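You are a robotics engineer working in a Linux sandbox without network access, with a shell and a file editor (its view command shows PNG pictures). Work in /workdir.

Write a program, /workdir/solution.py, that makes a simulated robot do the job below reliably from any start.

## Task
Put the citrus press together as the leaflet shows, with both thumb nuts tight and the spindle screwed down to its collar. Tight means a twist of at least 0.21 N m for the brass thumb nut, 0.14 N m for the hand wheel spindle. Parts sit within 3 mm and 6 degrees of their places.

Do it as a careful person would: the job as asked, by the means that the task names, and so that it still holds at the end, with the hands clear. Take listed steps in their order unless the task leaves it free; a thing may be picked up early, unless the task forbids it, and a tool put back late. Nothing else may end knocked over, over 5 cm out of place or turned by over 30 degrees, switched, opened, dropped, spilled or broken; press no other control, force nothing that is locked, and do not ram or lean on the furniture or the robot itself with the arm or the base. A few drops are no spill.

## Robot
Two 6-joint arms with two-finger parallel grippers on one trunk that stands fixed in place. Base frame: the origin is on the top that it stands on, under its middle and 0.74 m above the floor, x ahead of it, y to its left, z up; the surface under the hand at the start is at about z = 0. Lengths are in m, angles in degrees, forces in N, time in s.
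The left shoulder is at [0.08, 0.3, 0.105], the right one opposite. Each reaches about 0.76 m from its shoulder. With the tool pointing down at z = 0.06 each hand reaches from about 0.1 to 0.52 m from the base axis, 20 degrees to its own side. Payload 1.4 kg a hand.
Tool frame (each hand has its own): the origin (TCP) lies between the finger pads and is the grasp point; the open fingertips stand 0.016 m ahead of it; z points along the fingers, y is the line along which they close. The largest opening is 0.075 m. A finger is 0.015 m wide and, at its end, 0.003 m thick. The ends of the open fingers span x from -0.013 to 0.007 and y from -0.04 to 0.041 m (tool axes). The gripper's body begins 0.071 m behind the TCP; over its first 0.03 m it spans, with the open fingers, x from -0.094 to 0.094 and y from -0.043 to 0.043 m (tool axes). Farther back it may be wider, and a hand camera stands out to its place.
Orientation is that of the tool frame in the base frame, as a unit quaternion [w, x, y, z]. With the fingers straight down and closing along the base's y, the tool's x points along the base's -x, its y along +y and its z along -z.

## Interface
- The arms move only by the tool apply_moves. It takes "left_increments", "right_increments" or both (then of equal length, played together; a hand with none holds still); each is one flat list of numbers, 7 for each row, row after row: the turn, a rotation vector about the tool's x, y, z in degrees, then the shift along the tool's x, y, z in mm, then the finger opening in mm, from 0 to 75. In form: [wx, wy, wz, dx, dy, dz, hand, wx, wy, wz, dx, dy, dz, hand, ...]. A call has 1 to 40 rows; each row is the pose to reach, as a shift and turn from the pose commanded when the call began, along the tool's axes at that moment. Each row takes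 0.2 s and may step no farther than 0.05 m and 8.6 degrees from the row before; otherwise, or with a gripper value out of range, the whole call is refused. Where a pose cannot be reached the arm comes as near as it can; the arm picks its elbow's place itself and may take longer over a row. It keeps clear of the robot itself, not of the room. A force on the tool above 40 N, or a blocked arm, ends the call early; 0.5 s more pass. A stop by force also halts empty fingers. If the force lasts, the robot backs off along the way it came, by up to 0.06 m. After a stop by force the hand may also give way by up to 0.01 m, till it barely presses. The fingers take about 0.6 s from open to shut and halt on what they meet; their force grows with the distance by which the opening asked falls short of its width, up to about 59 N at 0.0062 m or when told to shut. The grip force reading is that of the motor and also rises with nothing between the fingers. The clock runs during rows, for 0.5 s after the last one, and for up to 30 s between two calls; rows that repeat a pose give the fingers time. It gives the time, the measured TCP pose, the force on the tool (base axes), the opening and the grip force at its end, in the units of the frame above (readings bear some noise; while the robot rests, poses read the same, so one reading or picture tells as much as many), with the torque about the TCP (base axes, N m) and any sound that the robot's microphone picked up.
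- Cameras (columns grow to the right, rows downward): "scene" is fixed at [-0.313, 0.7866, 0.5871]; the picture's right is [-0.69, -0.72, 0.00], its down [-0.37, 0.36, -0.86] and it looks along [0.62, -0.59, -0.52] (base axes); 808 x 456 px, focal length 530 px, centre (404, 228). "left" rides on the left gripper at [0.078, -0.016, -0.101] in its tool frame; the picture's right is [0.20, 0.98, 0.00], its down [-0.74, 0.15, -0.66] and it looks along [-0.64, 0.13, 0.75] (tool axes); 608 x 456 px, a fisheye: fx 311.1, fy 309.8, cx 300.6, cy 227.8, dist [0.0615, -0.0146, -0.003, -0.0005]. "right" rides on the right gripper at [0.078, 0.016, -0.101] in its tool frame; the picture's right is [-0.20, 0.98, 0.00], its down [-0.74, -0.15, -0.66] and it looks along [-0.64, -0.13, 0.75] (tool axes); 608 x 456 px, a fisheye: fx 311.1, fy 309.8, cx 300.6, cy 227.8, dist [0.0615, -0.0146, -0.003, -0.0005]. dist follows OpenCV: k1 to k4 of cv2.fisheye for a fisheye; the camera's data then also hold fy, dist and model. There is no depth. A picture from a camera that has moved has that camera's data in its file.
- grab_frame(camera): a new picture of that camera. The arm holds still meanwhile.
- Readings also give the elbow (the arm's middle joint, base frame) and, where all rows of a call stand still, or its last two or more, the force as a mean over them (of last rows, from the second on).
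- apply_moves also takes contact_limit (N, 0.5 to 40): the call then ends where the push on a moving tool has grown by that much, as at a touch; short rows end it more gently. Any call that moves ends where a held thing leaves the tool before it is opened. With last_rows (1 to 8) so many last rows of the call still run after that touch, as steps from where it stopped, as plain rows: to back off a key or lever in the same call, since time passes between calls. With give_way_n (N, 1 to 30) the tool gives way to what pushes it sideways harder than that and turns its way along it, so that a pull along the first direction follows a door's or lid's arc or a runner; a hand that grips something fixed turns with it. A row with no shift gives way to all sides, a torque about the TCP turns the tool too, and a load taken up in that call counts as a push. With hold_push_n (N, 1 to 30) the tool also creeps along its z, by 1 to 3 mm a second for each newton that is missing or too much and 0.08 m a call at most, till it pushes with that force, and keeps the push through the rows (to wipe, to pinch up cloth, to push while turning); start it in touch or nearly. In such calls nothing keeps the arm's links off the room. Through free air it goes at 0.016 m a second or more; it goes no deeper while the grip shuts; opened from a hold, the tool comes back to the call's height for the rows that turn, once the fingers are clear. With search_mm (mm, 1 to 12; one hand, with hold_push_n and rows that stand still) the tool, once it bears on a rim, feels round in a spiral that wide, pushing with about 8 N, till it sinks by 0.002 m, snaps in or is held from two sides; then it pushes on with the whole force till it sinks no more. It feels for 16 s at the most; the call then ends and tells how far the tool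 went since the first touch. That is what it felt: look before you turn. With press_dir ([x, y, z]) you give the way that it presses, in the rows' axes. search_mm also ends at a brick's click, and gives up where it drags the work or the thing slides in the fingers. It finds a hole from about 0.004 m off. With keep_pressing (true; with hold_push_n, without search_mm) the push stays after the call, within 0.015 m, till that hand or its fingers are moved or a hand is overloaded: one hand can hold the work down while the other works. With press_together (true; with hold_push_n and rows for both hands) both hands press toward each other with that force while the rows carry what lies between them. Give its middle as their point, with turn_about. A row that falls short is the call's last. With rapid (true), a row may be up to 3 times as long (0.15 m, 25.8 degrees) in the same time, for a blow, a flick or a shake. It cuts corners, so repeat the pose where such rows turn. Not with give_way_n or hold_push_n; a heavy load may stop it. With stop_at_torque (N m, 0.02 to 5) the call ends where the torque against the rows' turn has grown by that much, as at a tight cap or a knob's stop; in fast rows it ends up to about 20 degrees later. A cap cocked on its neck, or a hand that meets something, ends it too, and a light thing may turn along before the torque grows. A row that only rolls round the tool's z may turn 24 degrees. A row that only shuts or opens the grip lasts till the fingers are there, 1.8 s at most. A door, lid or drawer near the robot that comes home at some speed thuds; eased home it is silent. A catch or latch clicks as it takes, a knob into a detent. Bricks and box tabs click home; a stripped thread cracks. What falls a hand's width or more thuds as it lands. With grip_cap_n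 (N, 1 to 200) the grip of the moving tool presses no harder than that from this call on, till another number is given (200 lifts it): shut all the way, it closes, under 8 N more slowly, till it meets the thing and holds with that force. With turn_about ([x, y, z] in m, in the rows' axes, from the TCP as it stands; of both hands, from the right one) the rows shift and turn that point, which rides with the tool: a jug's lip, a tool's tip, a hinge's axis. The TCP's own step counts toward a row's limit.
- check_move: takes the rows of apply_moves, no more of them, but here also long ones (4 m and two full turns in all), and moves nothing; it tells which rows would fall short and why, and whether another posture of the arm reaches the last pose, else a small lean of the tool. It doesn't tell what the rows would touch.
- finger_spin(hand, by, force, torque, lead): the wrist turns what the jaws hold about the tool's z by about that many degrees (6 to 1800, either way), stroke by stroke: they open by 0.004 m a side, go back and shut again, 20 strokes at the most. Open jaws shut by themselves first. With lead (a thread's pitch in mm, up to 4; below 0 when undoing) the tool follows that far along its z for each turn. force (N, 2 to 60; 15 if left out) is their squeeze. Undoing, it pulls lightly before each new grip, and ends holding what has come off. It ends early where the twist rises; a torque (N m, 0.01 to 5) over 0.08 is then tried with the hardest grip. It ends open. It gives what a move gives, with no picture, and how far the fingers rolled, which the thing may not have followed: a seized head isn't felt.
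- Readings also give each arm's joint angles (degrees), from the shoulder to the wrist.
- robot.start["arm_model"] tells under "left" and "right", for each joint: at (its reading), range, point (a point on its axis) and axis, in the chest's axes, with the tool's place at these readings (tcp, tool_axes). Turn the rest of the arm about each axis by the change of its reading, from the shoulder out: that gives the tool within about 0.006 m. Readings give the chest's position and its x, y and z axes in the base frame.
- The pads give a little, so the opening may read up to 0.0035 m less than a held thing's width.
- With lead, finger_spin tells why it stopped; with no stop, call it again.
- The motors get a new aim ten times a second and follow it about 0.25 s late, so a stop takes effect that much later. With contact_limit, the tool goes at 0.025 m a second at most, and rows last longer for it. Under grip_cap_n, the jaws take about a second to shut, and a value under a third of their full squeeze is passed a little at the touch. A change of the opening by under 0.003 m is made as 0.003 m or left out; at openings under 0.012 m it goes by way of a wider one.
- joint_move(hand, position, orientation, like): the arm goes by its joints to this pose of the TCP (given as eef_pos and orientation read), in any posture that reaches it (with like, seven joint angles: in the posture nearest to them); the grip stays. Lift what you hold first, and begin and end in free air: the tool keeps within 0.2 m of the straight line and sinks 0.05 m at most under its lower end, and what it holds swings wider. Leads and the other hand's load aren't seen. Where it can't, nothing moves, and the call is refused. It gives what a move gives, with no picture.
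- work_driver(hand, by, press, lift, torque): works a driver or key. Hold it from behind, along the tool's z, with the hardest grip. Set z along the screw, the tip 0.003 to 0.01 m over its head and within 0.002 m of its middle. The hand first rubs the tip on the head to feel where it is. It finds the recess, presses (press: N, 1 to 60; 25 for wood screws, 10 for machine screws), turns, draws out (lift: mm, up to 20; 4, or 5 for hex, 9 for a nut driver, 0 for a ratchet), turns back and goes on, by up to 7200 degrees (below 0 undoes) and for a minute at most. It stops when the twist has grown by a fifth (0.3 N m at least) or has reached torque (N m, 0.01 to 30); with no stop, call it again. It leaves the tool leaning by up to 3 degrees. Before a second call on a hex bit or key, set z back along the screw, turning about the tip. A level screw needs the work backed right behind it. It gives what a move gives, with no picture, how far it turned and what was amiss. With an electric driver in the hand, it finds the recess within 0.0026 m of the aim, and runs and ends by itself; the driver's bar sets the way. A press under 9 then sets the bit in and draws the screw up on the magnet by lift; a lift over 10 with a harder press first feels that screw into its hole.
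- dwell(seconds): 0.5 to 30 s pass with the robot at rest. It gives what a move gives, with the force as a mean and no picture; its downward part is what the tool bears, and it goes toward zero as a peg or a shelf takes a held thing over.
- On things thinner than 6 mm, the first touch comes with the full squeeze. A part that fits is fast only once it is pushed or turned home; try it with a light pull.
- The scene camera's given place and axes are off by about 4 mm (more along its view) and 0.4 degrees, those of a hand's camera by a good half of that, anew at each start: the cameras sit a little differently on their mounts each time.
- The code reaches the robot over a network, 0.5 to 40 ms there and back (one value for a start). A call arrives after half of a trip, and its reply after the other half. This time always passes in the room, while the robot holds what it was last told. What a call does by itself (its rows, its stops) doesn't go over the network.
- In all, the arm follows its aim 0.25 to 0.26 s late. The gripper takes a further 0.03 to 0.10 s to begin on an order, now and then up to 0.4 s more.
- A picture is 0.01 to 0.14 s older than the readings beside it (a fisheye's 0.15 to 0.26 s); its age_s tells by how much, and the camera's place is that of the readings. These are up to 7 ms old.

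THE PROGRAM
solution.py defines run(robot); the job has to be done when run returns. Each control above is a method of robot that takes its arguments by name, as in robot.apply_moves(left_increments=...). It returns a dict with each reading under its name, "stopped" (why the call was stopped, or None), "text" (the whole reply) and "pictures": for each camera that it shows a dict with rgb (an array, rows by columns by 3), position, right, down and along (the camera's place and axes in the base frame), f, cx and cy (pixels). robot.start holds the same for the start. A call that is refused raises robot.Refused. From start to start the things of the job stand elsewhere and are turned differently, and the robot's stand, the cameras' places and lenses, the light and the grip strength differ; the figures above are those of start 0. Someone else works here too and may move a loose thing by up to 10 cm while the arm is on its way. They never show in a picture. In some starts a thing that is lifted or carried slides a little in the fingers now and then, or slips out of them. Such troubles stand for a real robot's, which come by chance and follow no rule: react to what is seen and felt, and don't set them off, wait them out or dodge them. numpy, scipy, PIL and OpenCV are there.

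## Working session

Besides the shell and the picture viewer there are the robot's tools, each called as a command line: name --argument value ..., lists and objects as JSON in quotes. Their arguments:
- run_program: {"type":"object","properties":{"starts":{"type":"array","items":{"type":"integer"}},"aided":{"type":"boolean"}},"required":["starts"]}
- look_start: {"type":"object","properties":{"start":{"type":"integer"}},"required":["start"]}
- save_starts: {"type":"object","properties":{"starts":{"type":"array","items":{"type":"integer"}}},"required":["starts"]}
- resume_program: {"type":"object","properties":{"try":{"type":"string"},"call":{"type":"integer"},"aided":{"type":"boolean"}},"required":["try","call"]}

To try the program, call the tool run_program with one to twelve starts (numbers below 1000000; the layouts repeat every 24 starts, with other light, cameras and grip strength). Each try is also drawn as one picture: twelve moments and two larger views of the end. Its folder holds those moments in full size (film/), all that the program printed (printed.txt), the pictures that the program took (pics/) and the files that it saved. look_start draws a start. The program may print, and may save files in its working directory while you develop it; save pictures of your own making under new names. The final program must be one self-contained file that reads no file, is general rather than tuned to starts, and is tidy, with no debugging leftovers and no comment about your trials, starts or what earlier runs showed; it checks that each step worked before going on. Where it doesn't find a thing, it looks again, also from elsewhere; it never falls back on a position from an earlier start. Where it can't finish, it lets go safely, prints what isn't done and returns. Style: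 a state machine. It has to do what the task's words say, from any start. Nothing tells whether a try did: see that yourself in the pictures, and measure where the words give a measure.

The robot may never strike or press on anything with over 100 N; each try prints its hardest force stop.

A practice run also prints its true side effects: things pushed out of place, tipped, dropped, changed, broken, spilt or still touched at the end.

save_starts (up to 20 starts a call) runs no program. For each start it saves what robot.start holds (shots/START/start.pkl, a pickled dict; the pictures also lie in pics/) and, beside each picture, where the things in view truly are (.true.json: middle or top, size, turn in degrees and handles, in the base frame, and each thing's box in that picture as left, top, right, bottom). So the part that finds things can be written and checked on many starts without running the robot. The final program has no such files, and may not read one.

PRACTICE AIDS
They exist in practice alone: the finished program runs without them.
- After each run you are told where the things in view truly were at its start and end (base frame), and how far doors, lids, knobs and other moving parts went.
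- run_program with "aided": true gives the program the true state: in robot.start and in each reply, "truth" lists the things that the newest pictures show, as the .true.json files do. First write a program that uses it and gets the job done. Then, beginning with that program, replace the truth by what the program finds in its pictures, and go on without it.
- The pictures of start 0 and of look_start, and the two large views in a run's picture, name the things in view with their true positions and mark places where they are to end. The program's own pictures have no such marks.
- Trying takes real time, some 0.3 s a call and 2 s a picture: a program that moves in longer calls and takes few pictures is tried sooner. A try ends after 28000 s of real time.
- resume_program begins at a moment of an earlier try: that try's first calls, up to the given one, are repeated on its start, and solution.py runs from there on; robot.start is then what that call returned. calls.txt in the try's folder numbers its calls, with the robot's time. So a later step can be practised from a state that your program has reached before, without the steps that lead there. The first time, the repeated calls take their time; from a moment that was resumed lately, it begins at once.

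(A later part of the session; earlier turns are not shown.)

View /tmp/lay0.png

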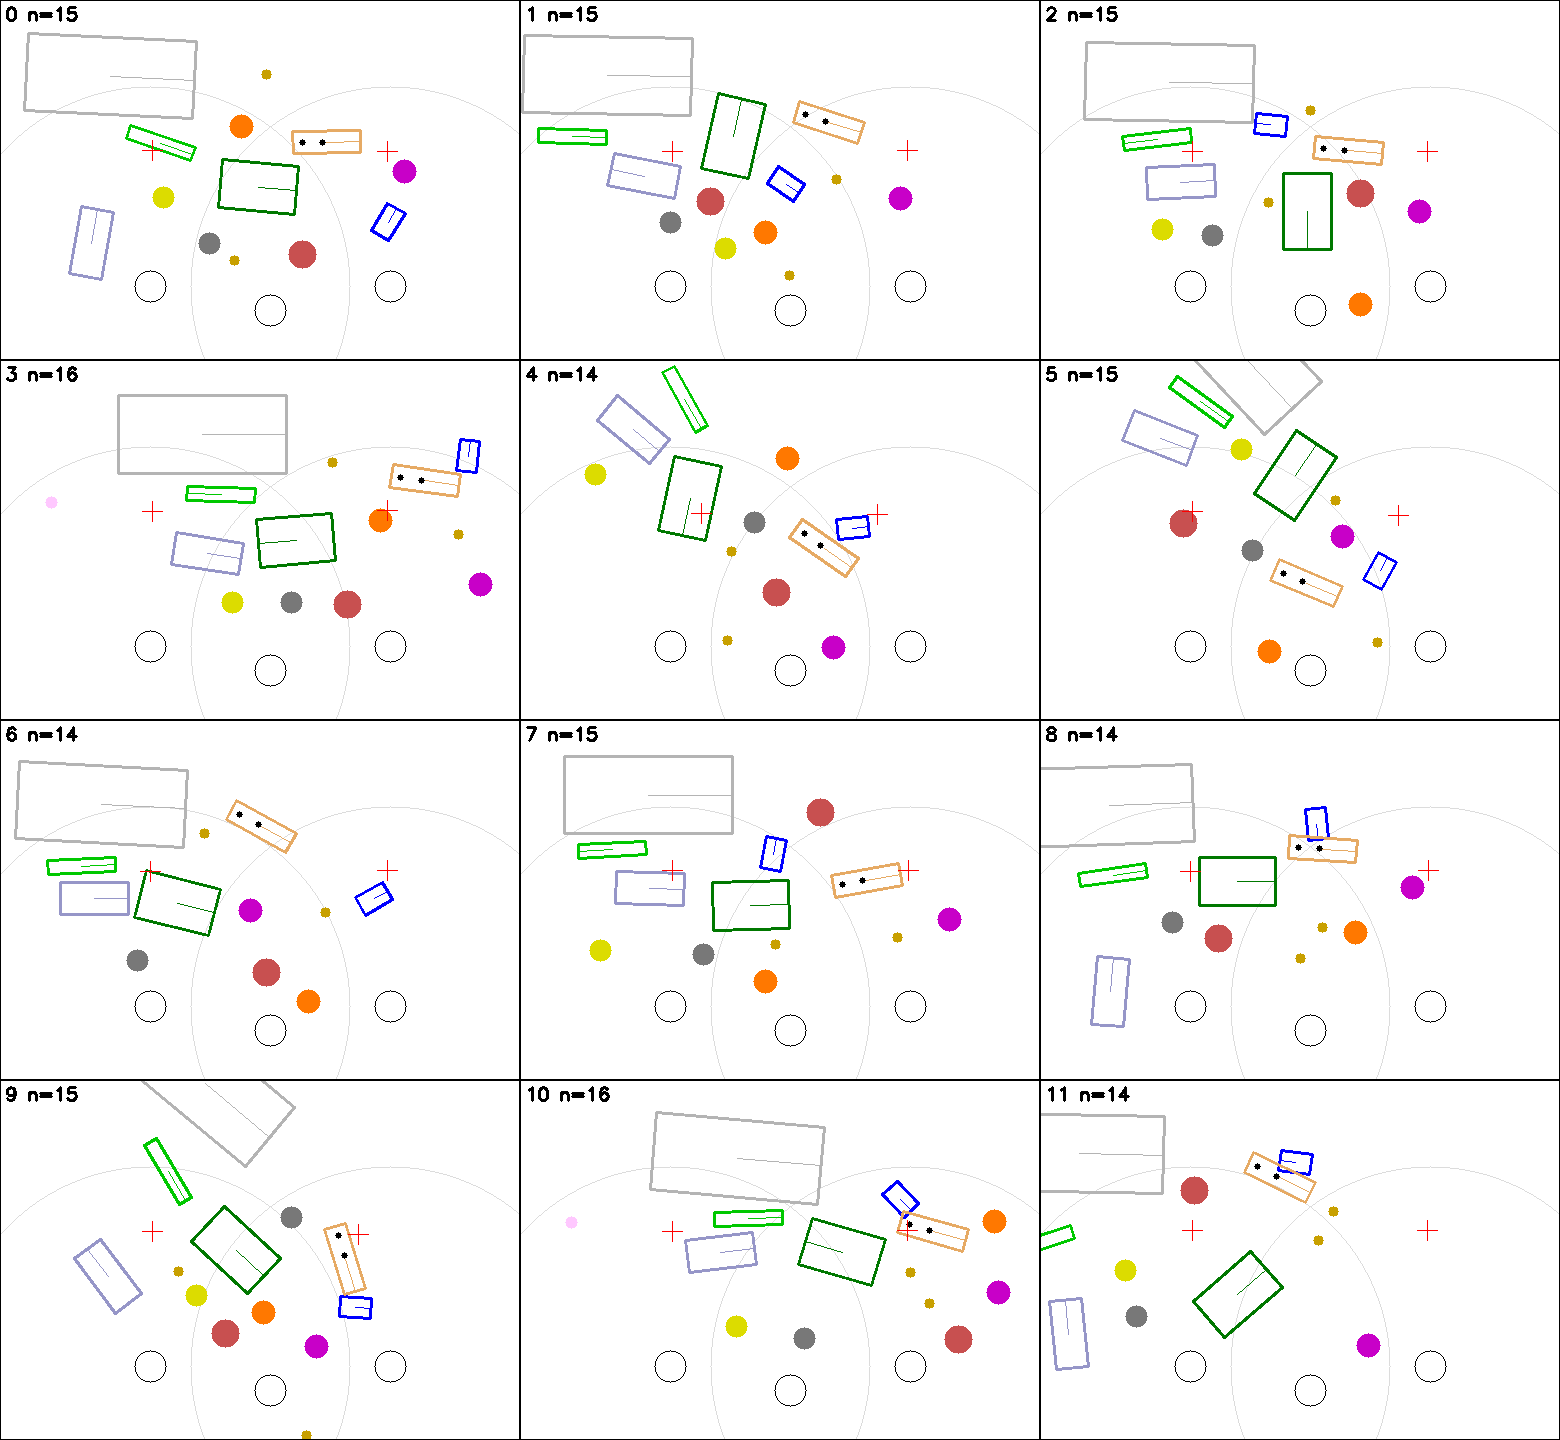

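View /tmp/lay1.png

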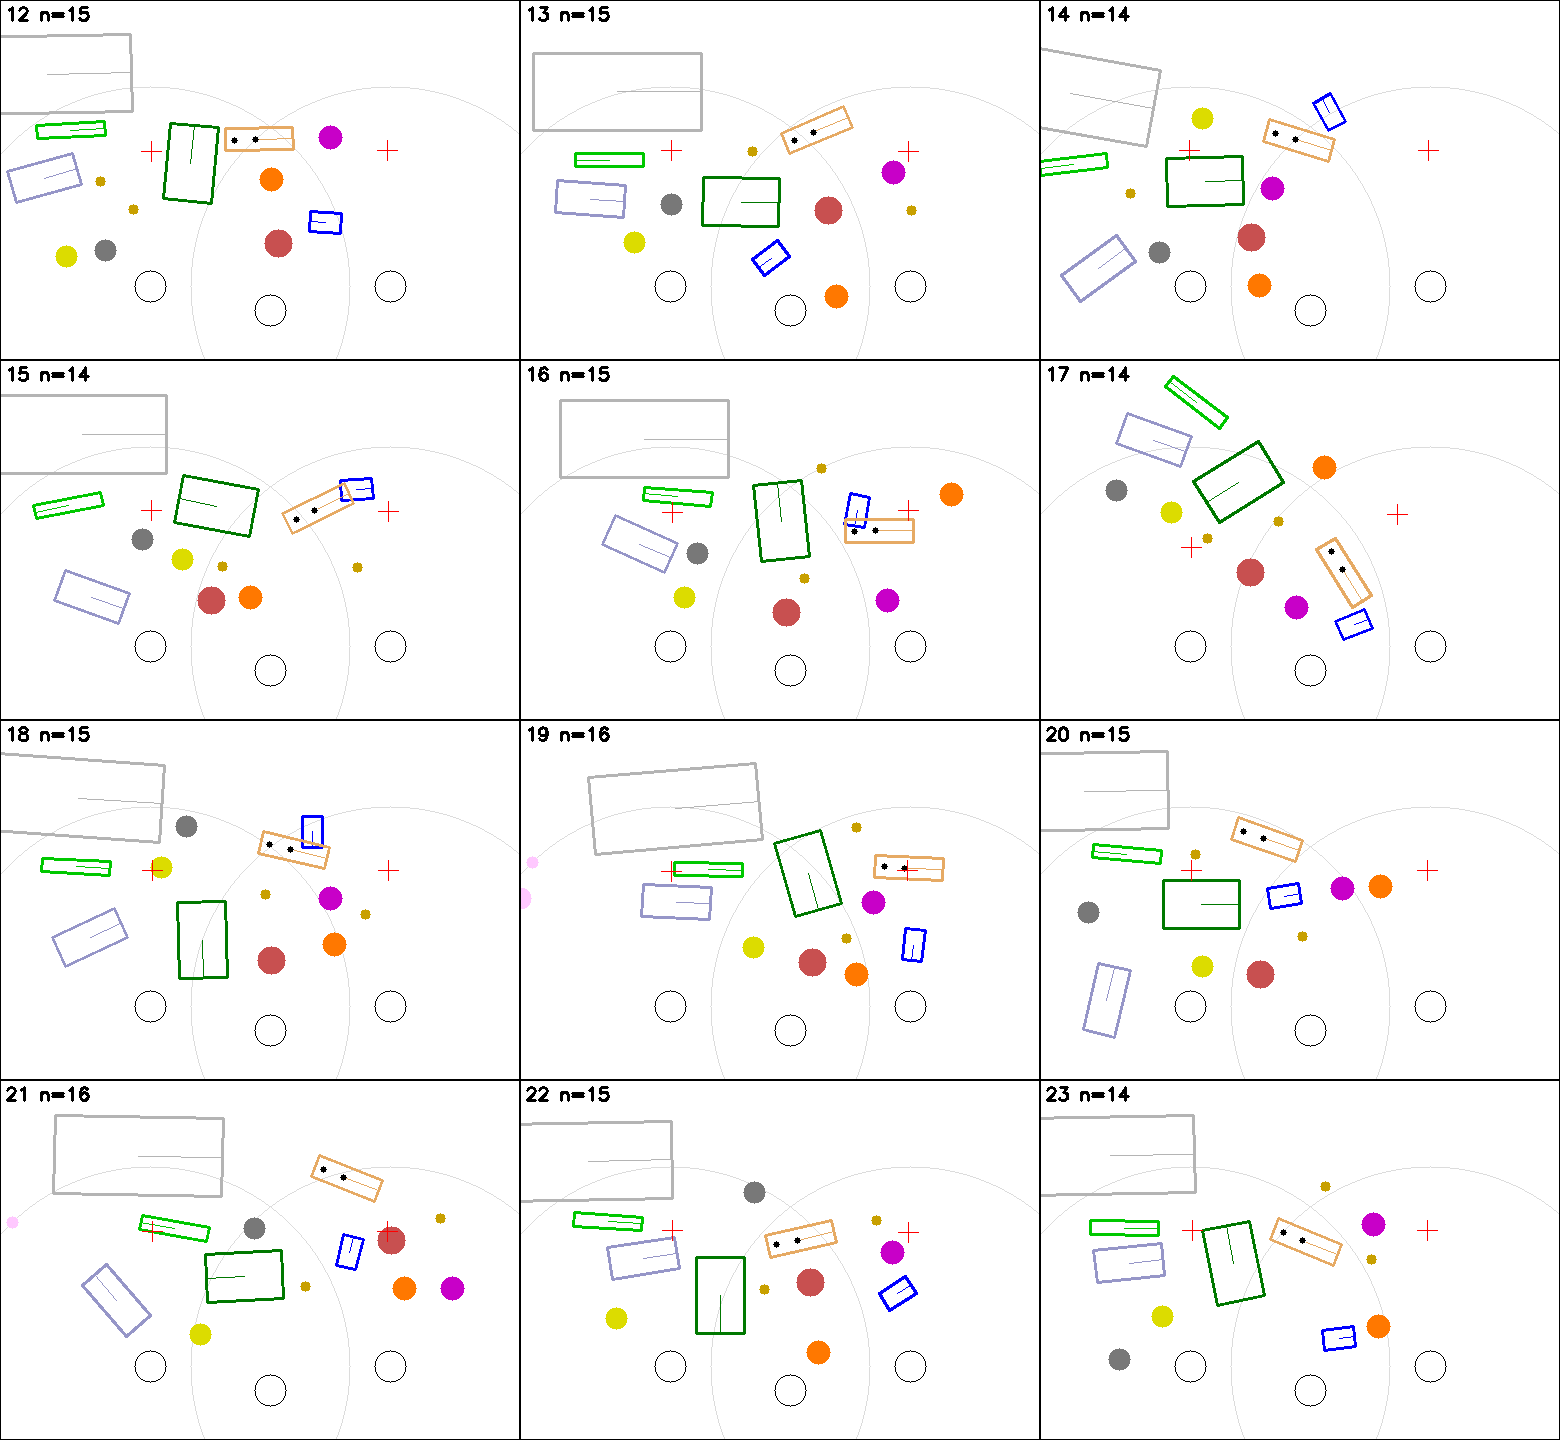

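```bash
cd /workdir; cat > dev/lib0.py <<'E'
import numpy as np, cv2, time, pickle, json
from scipy.spatial.transform import Rotation as Rot

def q2R(q): return Rot.from_quat([q[1],q[2],q[3],q[0]]).as_matrix()
def R2q(R):
    x,y,z,w=Rot.from_matrix(R).as_quat(); return [float(w),float(x),float(y),float(z)]
def rv(v): return Rot.from_rotvec(np.radians(v)).as_matrix()
def lg(R): return np.degrees(Rot.from_matrix(R).as_rotvec())
DOWN=np.diag([-1.,1,-1])
def ori(yaw=0,pitch=0,roll=0):
    return rv([0,0,yaw])@rv([0,-pitch,0])@DOWN@rv([0,0,roll])
class Arm:
    def __init__(s,robot,h):
        s.r=robot;s.h=h;s.last=robot.start;s.p,s.R=s.meas();s.g=s.last[h+'_opening']*1000
    def meas(s): return np.array(s.last[s.h+'_eef_pos']),q2R(s.last[s.h+'_orientation'])
    def go(s,p=None,R=None,g=None,step=30,astep=7,hold=1,**kw):
        p=s.p if p is None else np.array(p,float);R=s.R if R is None else R;g=s.g if g is None else g
        d=s.R.T@(p-s.p)*1000;w=lg(s.R.T@R)
        n=max(1,int(np.ceil(max(np.linalg.norm(d)/step,np.linalg.norm(w)/astep))))
        rows=[]
        for i in list(range(1,n+1))+[n]*hold: rows+=[*(w*i/n),*(d*i/n),g]
        t=time.time()
        s.last=s.r.apply_moves(**{s.h+'_increments':[float(x) for x in rows]},**kw)
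        s.p,s.R,s.g=p,R,g
        mp,mR=s.meas()
        print(s.h,'go',np.round(p,4),'err',np.round((mp-p)*1000,1),np.round(lg(mR@R.T),2),'F',s.last[s.h+'_force'],'q',s.last[s.h+'_joint angles'],s.last['stopped'],'rt %.2f'%(time.time()-t),list(s.last.get('pictures',{})))
        return s.last
E
cat > dev/t1.py <<'E'
def run(robot):
    L=Arm(robot,'left');Rr=Arm(robot,'right')
    print([m for m in dir(robot) if not m.startswith('_')])
    print(robot.start.keys())
    r=L.go([0.38,0.36,0.22]); print(r['text']); print(r.keys())
    for z in (0.20,0.13):
      for y in (0.52,0.40,0.28):
        L.go([0.46+(z-.13)*.5,y,z+0.04],ori(0,45))
        t=time.time(); r=robot.grab_frame(camera='left'); print('grab',time.time()-t, r.keys())
    print(r['text']); print(r.get('truth'))
    r=robot.grab_frame(camera='scene')
    print(robot.check_move(left_increments=[0,0,0,0,0,300,75]))
E
cat dev/lib0.py dev/t1.py > solution.py
```

```text
(no output)
```

run_program --starts '[0]' --aided true

```text
start 0: the program ran to its end; ended at 12 s after 15 calls; force stops 0; side effects: none; picture: runs/003_start0/film.png
truly, at the start (base frame, m): press base middle [0.307, 0.029, 0.121], turned -95.0 degrees; steel juice cup middle [0.166, 0.151, 0.025], turned 4.0 degrees; yellow pulp sieve middle [0.282, 0.266, 0.013], turned -61.0 degrees; funnel cradle middle [0.167, 0.446, 0.006], turned -10.0 degrees; press funnel middle [0.138, -0.082, 0.022], turned -130.0 degrees; orange reamer cone middle [0.458, 0.072, 0.021], turned -145.0 degrees; press dome middle [0.346, -0.336, 0.029], turned 41.0 degrees; green yoke middle [0.417, 0.273, 0.007], turned -109.0 degrees; long black sleeve middle [0.419, -0.08, 0.055], turned -89.0 degrees; long black sleeve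 middle [0.42, -0.132, 0.055], turned -89.0 degrees; hand wheel spindle middle [0.22, -0.296, 0.016], turned -31.0 degrees; brass thumb nut middle [0.125, 0.09, 0.008], turned 0.0 degrees; brass thumb nut middle [0.589, 0.008, 0.008], turned 73.0 degrees; beech peg board middle [0.42, -0.142, 0.025], turned -89.0 degrees; leaflet middle [0.585, 0.399, 0.133], turned -93.0 degrees
truly, at the end (base frame, m): press base middle [0.307, 0.029, 0.121], turned -95.0 degrees; steel juice cup middle [0.166, 0.151, 0.025], turned 4.0 degrees; yellow pulp sieve middle [0.282, 0.266, 0.013], turned -61.0 degrees; funnel cradle middle [0.167, 0.446, 0.006], turned -10.0 degrees; press funnel middle [0.138, -0.082, 0.022], turned -130.0 degrees; orange reamer cone middle [0.458, 0.072, 0.021], turned -145.0 degrees; press dome middle [0.346, -0.336, 0.029], turned 41.0 degrees; green yoke middle [0.417, 0.273, 0.007], turned -109.0 degrees; long black sleeve middle [0.419, -0.08, 0.055], turned -89.0 degrees; long black sleeve middle [0.42, -0.132, 0.055], turned -89.0 degrees; hand wheel spindle middle [0.22, -0.296, 0.016], turned -31.0 degrees; brass thumb nut middle [0.125, 0.09, 0.008], turned 0.0 degrees; brass thumb nut middle [0.589, 0.008, 0.008], turned 73.0 degrees; beech peg board middle [0.42, -0.142, 0.025], turned -89.0 degrees; leaflet middle [0.585, 0.399, 0.133], turned -93.0 degrees
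-0.142, 0.025], 'size': [0.17, 0.056, 0.05], 'yaw': -89.0, 'tilt': 0, 'foot_top_z': [0.0, 0.05]}, {'name': 'leaflet', 'centre': [0.585, 0.399, 0.133], 'size': [0.42, 0.193, 0.265], 'yaw': -93.0, 'tilt': 0, 'foot_top_z': [0.0, 0.265]}]
{'stopped': None, 'text': 'every row is in reach', 'every row is in reach': '', 'truth': [{'name': 'press base', 'centre': [0.307, 0.029, 0.121], 'size': [0.19, 0.12, 0.241], 'yaw': -95.0, 'tilt': 0, 'foot_top_z': [0.0, 0.241]}, {'name': 'steel juice cup', 'centre': [0.166, 0.151, 0.025], 'size': [0.058, 0.058, 0.05], 'yaw': 4.0, 'tilt': 0, 'foot_top_z': [0.0, 0.05]}, {'name': 'yellow pulp sieve', 'centre': [0.282, 0.266, 0.013], 'size': [0.059, 0.059, 0.026], 'yaw': -61.0, 'tilt': 0, 'foot_top_z': [0.0, 0.026]}, {'name': 'funnel cradle', 'centre': [0.167, 0.446, 0.006], 'size': [0.17, 0.08, 0.012], 'yaw': -10.0, 'tilt': 0, 'foot_top_z': [0.0, 0.012]}, {'name': 'press funnel', 'centre': [0.138, -0.082, 0.022], 'size': [0.072, 0.072, 0.044], 'yaw': -130.0, 'tilt': 0, 'foot_top_z': [0.0, 0.044]}, {'name': 'orange reamer cone', 'centre': [0.458, 0.072, 0.021], 'size': [0.063, 0.063, 0.041], 'yaw': -145.0, 'tilt': 0, 'foot_top_z': [0.0, 0.041]}, {'name': 'press dome', 'centre': [0.346, -0.336, 0.029], 'size': [0.061, 0.061, 0.058], 'yaw': 41.0, 'tilt': 0, 'foot_top_z': [0.0, 0.058]}, {'name': 'green yoke', 'centre': [0.417, 0.273, 0.007], 'size': [0.17, 0.034, 0.014], 'yaw': -109.0, 'tilt': 0, 'foot_top_z': [0.0, 0.014]}, {'name': 'long black sleeve', 'centre': [0.419, -0.08, 0.055], 'size': [0.019, 0.019, 0.09], 'yaw': -89.0, 'tilt': 0, 'foot_top_z': [0.01, 0.1]}, {'name': 'long black sleeve', 'centre': [0.42, -0.132, 0.055], 'size': [0.019, 0.019, 0.09], 'yaw': -89.0, 'tilt': 0, 'foot_top_z': [0.01, 0.1]}, {'name': 'hand wheel spindle', 'centre':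 [0.22, -0.296, 0.016], 'size': [0.05, 0.05, 0.078], 'yaw': -31.0, 'tilt': 72, 'foot_top_z': [-0.028, 0.06]}, {'name': 'brass thumb nut', 'centre': [0.125, 0.09, 0.008], 'size': [0.028, 0.028, 0.016], 'yaw': 0.0, 'tilt': 0, 'foot_top_z': [0.0, 0.016]}, {'name': 'brass thumb nut', 'centre': [0.589, 0.008, 0.008], 'size': [0.028, 0.028, 0.016], 'yaw': 73.0, 'tilt': 0, 'foot_top_z': [0.0, 0.016]}, {'name': 'beech peg board', 'centre': [0.42, -0.142, 0.025], 'size': [0.17, 0.056, 0.05], 'yaw': -89.0, 'tilt': 0, 'foot_top_z': [0.0, 0.05]}, {'name': 'leaflet', 'centre': [0.585, 0.399, 0.133], 'size': [0.42, 0.193, 0.265], 'yaw': -93.0, 'tilt': 0, 'foot_top_z': [0.0, 0.265]}], 'pictures': {}}
```

```bash
cd /workdir; ls runs/003_start0 runs/003_start0/*/; cut -c1-400 runs/003_start0/printed.txt; cat runs/003_start0/calls.txt | cut -c1-200
```

```text
runs/003_start0:
calls.txt
film
film.png
pics
printed.txt
solution.py

runs/003_start0/film/:
00_0s.png
01_0s.png
02_6s.png
03_6s.png
04_6s.png
05_12s.png
06_12s.png
07_12s.png
08_12s.png
09_12s.png
10_12s.png
11_12s.png

runs/003_start0/pics/:
000_left.json
000_left.png
000_right.json
000_right.png
000_scene.json
000_scene.png
003_left.json
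003_left.png
005_left.json
005_left.png
008_left.json
008_left.png
010_left.json
010_left.png
012_left.json
012_left.png
015_left.json
015_left.png
016_scene.json
016_scene.png
['Refused', 'start']
dict_keys(['stopped', 'text', 'time_s', 'left_eef_pos', 'left_orientation', 'left_force', 'left_ft_torque', 'left_opening', 'left_gripper_force', 'left_joint angles', 'left_elbow', 'right_eef_pos', 'right_orientation', 'right_force', 'right_ft_torque', 'right_opening', 'right_gripper_force', 'right_joint angles', 'right_elbow', 'chest position', 'chest axes', 'truth', 'pictures', 'arm_model'])
left go [0.38 0.36 0.22] err [ 13.4 -46.9 -70.2] [0.   0.35 0.23] F [-7.8, -0.9, -6.1] q [-2.3, 25.3, 0.0, 68.0, 87.5, 89.3, -2.1] None rt 0.99 []
time_s: 1.1
left_eef_pos: [0.3934, 0.3131, 0.1498]
left_orientation: [-0.007, -0.003, 1.0, -0.006]
left_force: [-7.8, -0.9, -6.1]
left_ft_torque: [-0.02, -0.15, 0.09]
left_opening: 0.075
left_gripper_force: 0.0
left_joint angles: [-2.3, 25.3, 0.0, 68.0, 87.5, 89.3, -2.1]
left_elbow: [0.1929, 0.3049, 0.3442]
left hand out of reach, approached as far as the arm can: row 2 (row 2: joint 4 at its end (1 is at the shoulder); short by 0.024 m and 0.0 degrees)
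right_eef_pos: [0.3964, -0.2944, 0.1283]
right_orientation: [-0.012, 0.0, 1.0, 0.004]
right_force: [-0.8, 0.4, -0.4]
right_ft_torque: [0.04, -0.02, -0.01]
right_opening: 0.075
right_gripper_force: 0.0
right_joint angles: [0.6, 25.9, 0.0, 72.1, 83.3, 89.4, 0.6]
right_elbow: [0.1949, -0.299, 0.3419]
left joints allow a turn about the tool's z of: [120.0, -120.0]
chest position: [0.0001, 0.0, 0.105]
chest axes: [[1.0, 0.0, 0.0], [0.0, 1.0, 0.0], [0.0, 0.0, 1.0]]
dict_keys(['stopped', 'text', 'time_s', 'left_eef_pos', 'left_orientation', 'left_force', 'left_ft_torque', 'left_opening', 'left_gripper_force', 'left_joint angles', 'left_elbow', 'left hand out of reach, approached as far as the arm can', 'right_eef_pos', 'right_orientation', 'right_force', 'right_ft_torque', 'right_opening', 'right_gripper_force', 'right_joint angles', 'right_elbow', "left join
left go [0.495 0.52  0.24 ] err [ 13.  -47.1 -70.1] [-0.19  0.69  0.17] F [0.8, 0.3, -0.2] q [-25.5, 18.1, 0.0, 81.3, 39.1, 72.5, -18.6] None rt 1.62 []
grab 1.4461095333099365 dict_keys(['stopped', 'text', 'taken', 'truth', 'pictures'])
left go [0.495 0.4   0.24 ] err [ 12.6 -44.5 -70.4] [-0.25  0.8  -0.6 ] F [4.4, 1.2, 2.8] q [-8.9, 9.7, 0.0, 92.3, 34.3, 83.1, -6.7] None rt 1.09 []
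grab 1.2459814548492432 dict_keys(['stopped', 'text', 'taken', 'truth', 'pictures'])
left go [0.495 0.28  0.24 ] err [  7.9 -44.3 -69.1] [ 0.01  0.59 -0.62] F [2.1, 0.7, 0.0] q [10.1, 8.7, 0.0, 93.3, 33.9, 96.6, 6.8] None rt 1.40 []
grab 1.7029025554656982 dict_keys(['stopped', 'text', 'taken', 'truth', 'pictures'])
left go [0.46 0.52 0.17] err [  6.8 -49.2 -69.9] [-0.34  0.95  0.23] F [-4.3, -3.0, -1.2] q [-28.0, 11.2, 0.0, 105.8, 22.4, 70.9, -20.5] None rt 1.79 []
grab 1.2651548385620117 dict_keys(['stopped', 'text', 'taken', 'truth', 'pictures'])
left go [0.46 0.4  0.17] err [ 12.4 -46.4 -69.2] [-0.35  0.84 -0.64] F [4.9, 1.5, 1.6] q [-9.6, 3.8, 0.0, 114.7, 17.8, 82.7, -7.1] None rt 0.93 []
grab 1.2830979824066162 dict_keys(['stopped', 'text', 'taken', 'truth', 'pictures'])
left go [0.46 0.28 0.17] err [  9.8 -44.9 -67.7] [-0.14  0.33 -0.56] F [-4.7, 3.3, -1.6] q [11.1, 3.2, 0.0, 115.4, 17.2, 97.4, 7.6] None rt 0.94 []
grab 1.4593708515167236 dict_keys(['stopped', 'text', 'taken', 'truth', 'pictures'])
taken
[{'name': 'press base', 'centre': [0.307, 0.029, 0.121], 'size': [0.19, 0.12, 0.241], 'yaw': -95.0, 'tilt': 0, 'foot_top_z': [0.0, 0.241]}, {'name': 'steel juice cup', 'centre': [0.166, 0.151, 0.025], 'size': [0.058, 0.058, 0.05], 'yaw': 4.0, 'tilt': 0, 'foot_top_z': [0.0, 0.05]}, {'name': 'yellow pulp sieve', 'centre': [0.282, 0.266, 0.013], 'size': [0.059, 0.059, 0.026], 'yaw': -61.0, 'tilt': 0,
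{'stopped': None, 'text': 'every row is in reach', 'every row is in reach': '', 'truth': [{'name': 'press base', 'centre': [0.307, 0.029, 0.121], 'size': [0.19, 0.12, 0.241], 'yaw': -95.0, 'tilt': 0, 'foot_top_z': [0.0, 0.241]}, {'name': 'steel juice cup', 'centre': [0.166, 0.151, 0.025], 'size': [0.058, 0.058, 0.05], 'yaw': 4.0, 'tilt': 0, 'foot_top_z': [0.0, 0.05]}, {'name': 'yellow pulp sieve',
1 1.1 s apply_moves
2 3.2 s apply_moves
3 3.2 s grab_frame
4 4.8 s apply_moves
5 4.8 s grab_frame
6 6.4 s apply_moves
7 6.4 s grab_frame
8 8.9 s apply_moves
9 9.0 s grab_frame
10 10.6 s apply_moves
11 10.6 s grab_frame
12 12.1 s apply_moves
13 12.2 s grab_frame
14 12.2 s grab_frame
15 12.3 s check_move
```

```bash
cd /workdir; python3 -c "
import cv2,numpy as np
ims=[cv2.rotate(cv2.imread(f'runs/003_start0/pics/{n}_left.png'),cv2.ROTATE_180) for n in ['003','005','008','010','012','015']]
cv2.imwrite('/tmp/a.png',np.vstack([np.hstack(ims[:3]),np.hstack(ims[3:])]))"
```

```text
(no output)
```

View /tmp/a.png

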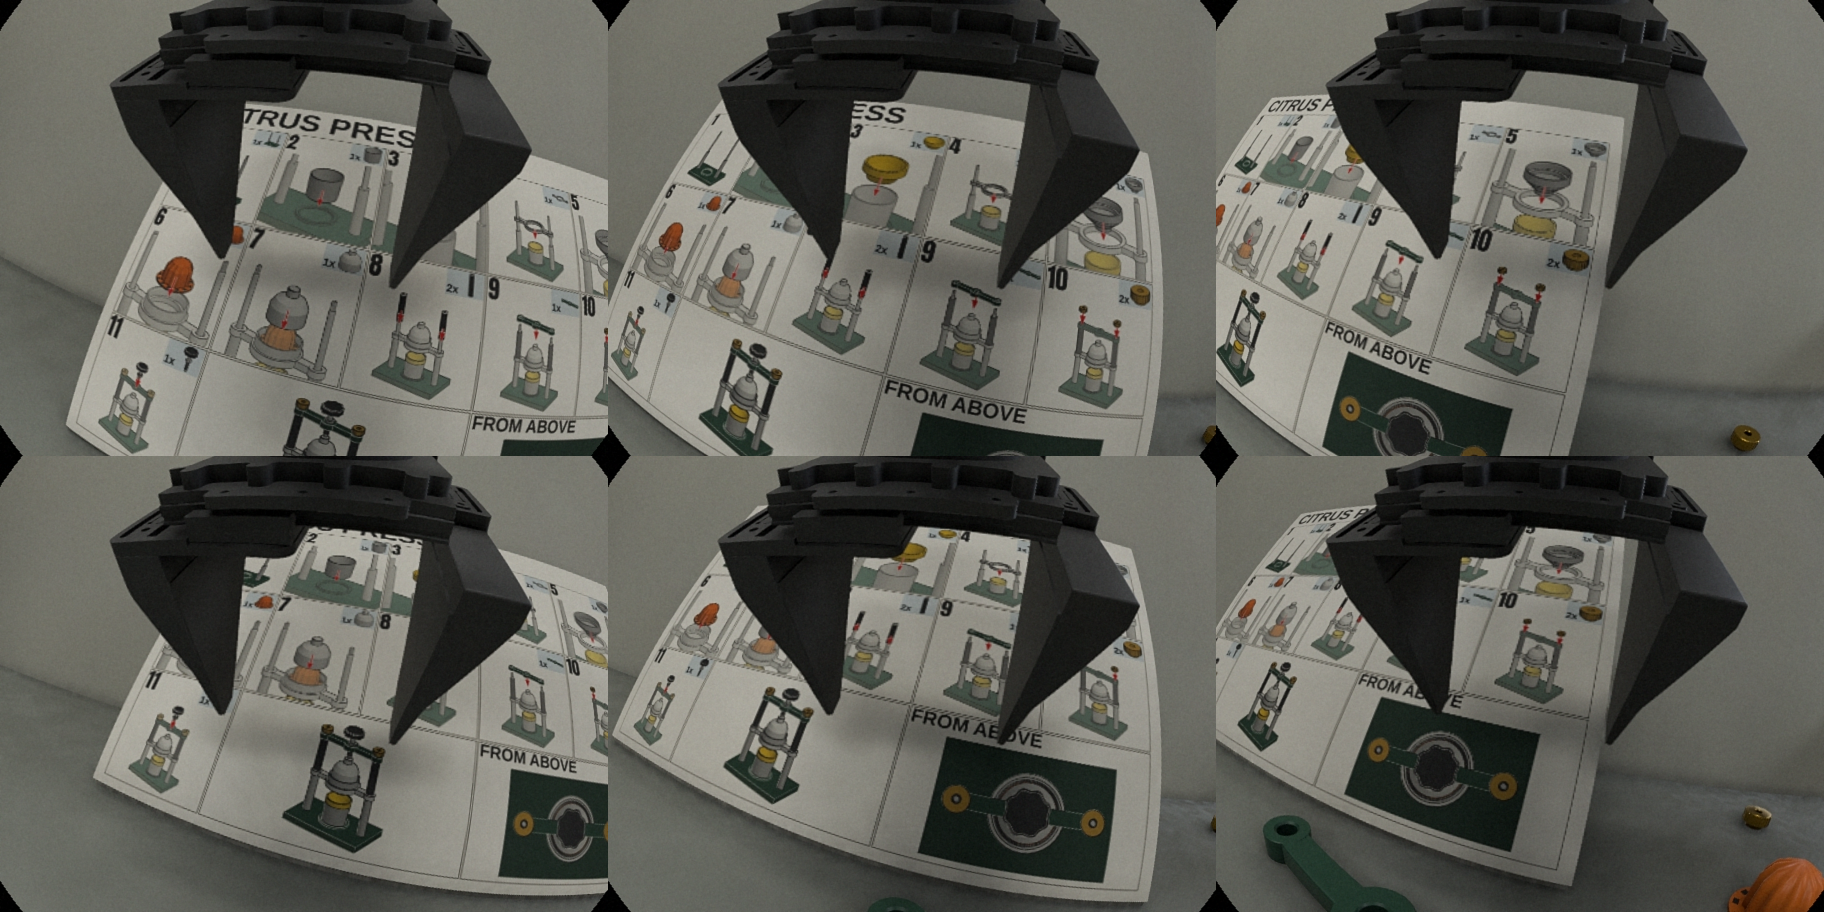

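```bash
cd /workdir; python3 -c "
import cv2,numpy as np
im=cv2.imread('/tmp/a.png')
def c(x,y,w,h,k): return cv2.resize(im[y:y+h,x:x+w],None,fx=k,fy=k,interpolation=cv2.INTER_CUBIC)
a=c(270,710,130,150,4);b=c(100,230,260,150,4)
cv2.imwrite('/tmp/b.png',np.clip(np.hstack([a,b])*1.4,0,255))"
cat > dev/kin.py <<'E'
import numpy as np,pickle
from scipy.spatial.transform import Rotation as Rot
d=pickle.load(open('/workdir/shots/0/start.pkl','rb'))
M=d['arm_model']['left']
idx=[0,1,3,4,5,6]
def fk(q,M=M,allj=False):
    R=np.eye(3);t=np.zeros(3);J=[]
    for k,i in enumerate(idx):
        a=np.array(M['axis'][i]);a/=np.linalg.norm(a);p=np.array(M['point'][i])
        J.append((R@p+t+[0,0,.105],R@a))
        Ri=Rot.from_rotvec(a*np.radians(q[k]-M['at'][i])).as_matrix()
        t=t+R@(p-Ri@p);R=R@Ri
    out=R@np.array(M['tcp'])+t+[0,0,.105],R@np.array(M['tool_axes']).T
    return (*out,J) if allj else out
if __name__=='__main__':
    np.set_printoptions(precision=4,suppress=True)
    p,R,J=fk([0,0,0+90,0,90,0],allj=True); print(p,R); 
    for j in J: print(j)
    print(fk([-25.5, 18.1, 81.3, 39.1, 72.5, -18.6])[0],np.array([0.495,0.52,0.24])+np.array([ 13.,-47.1,-70.1])/1000)
    print(fk([10.1, 8.7,  93.3, 33.9, 96.6, 6.8])[0],np.array([0.495,0.28,0.24])+np.array([ 7.9,-44.3,-69.1])/1000)
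    # max height of the TCP with the tool straight down, per radius
    for roll in (0,60,118):
      best={}
      for q2 in np.arange(-88,118,1.):
        for q5 in (88,80,70,60):
            # tool down: q2+q4+q5=180.5
            q4=180-q2-q5
            if not 2<=q4<=175: continue
            p,R=fk([0,q2,q4,q5,90,roll])
            r=round(np.hypot(p[0]-.06,p[1]-.3)/.02)*.02
            best[r]=max(best.get(r,-9),p[2])
      print(roll,[(round(r,2),round(z,3)) for r,z in sorted(best.items())])
E
python3 dev/kin.py | sed 's/np.float64//g'
```

```text
[0.5653 0.2999 0.3849] [[-0.0001  0.0001  1.    ]
 [-0.      1.     -0.0001]
 [-1.     -0.     -0.    ]]
(array([0.06  , 0.3   , 0.0641]), array([ 0.,  0., -1.]))
(array([0.08 , 0.3  , 0.105]), array([0.0001, 1.    , 0.    ]))
(array([0.08 , 0.3  , 0.369]), array([ 0.0001,  1.    , -0.    ]))
(array([0.325 , 0.2999, 0.429 ]), array([ 0.0001,  1.    , -0.    ]))
(array([0.399 , 0.3   , 0.4684]), array([ 0., -0.,  1.]))
(array([0.4343, 0.3   , 0.4289]), array([-1.    ,  0.0001,  0.    ]))
[0.5083 0.4732 0.1701] [0.508  0.4729 0.1699]
[0.503  0.2352 0.1711] [0.5029 0.2357 0.1709]
0 [(0.0, (0.071)), (0.02, (0.096)), (0.04, (0.115)), (0.06, (0.13)), (0.08, (0.142)), (0.1, (0.153)), (0.12, (0.163)), (0.14, (0.169)), (0.16, (0.174)), (0.18, (0.178)), (0.2, (0.18)), (0.22, (0.18)), (0.24, (0.18)), (0.26, (0.179)), (0.28, (0.175)), (0.3, (0.171)), (0.32, (0.164)), (0.34, (0.157)), (0.36, (0.147)), (0.38, (0.135)), (0.4, (0.118)), (0.42, (0.1)), (0.44, (0.079)), (0.46, (0.048)), (0.48, (0.006)), (0.5, (-0.091))]
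60 [(0.04, (0.071)), (0.06, (0.103)), (0.08, (0.121)), (0.1, (0.138)), (0.12, (0.149)), (0.14, (0.159)), (0.16, (0.167)), (0.18, (0.173)), (0.2, (0.177)), (0.22, (0.179)), (0.24, (0.18)), (0.26, (0.18)), (0.28, (0.179)), (0.3, (0.176)), (0.32, (0.172)), (0.34, (0.166)), (0.36, (0.159)), (0.38, (0.149)), (0.4, (0.138)), (0.42, (0.121)), (0.44, (0.106)), (0.46, (0.082)), (0.48, (0.056)), (0.5, (0.015)), (0.52, (-0.068))]
118 [(0.04, (-0.02)), (0.06, (0.044)), (0.08, (0.079)), (0.1, (0.103)), (0.12, (0.121)), (0.14, (0.138)), (0.16, (0.149)), (0.18, (0.159)), (0.2, (0.167)), (0.22, (0.172)), (0.24, (0.177)), (0.26, (0.179)), (0.28, (0.18)), (0.3, (0.18)), (0.32, (0.179)), (0.34, (0.177)), (0.36, (0.172)), (0.38, (0.167)), (0.4, (0.159)), (0.42, (0.149)), (0.44, (0.138)), (0.46, (0.124)), (0.48, (0.106)), (0.5, (0.086)), (0.52, (0.06)), (0.54, (0.023)), (0.56, (-0.047))][ WARN:0@0.092] global loadsave.cpp:1063 imwrite_ Unsupported depth image for selected encoder is fallbacked to CV_8U.
```

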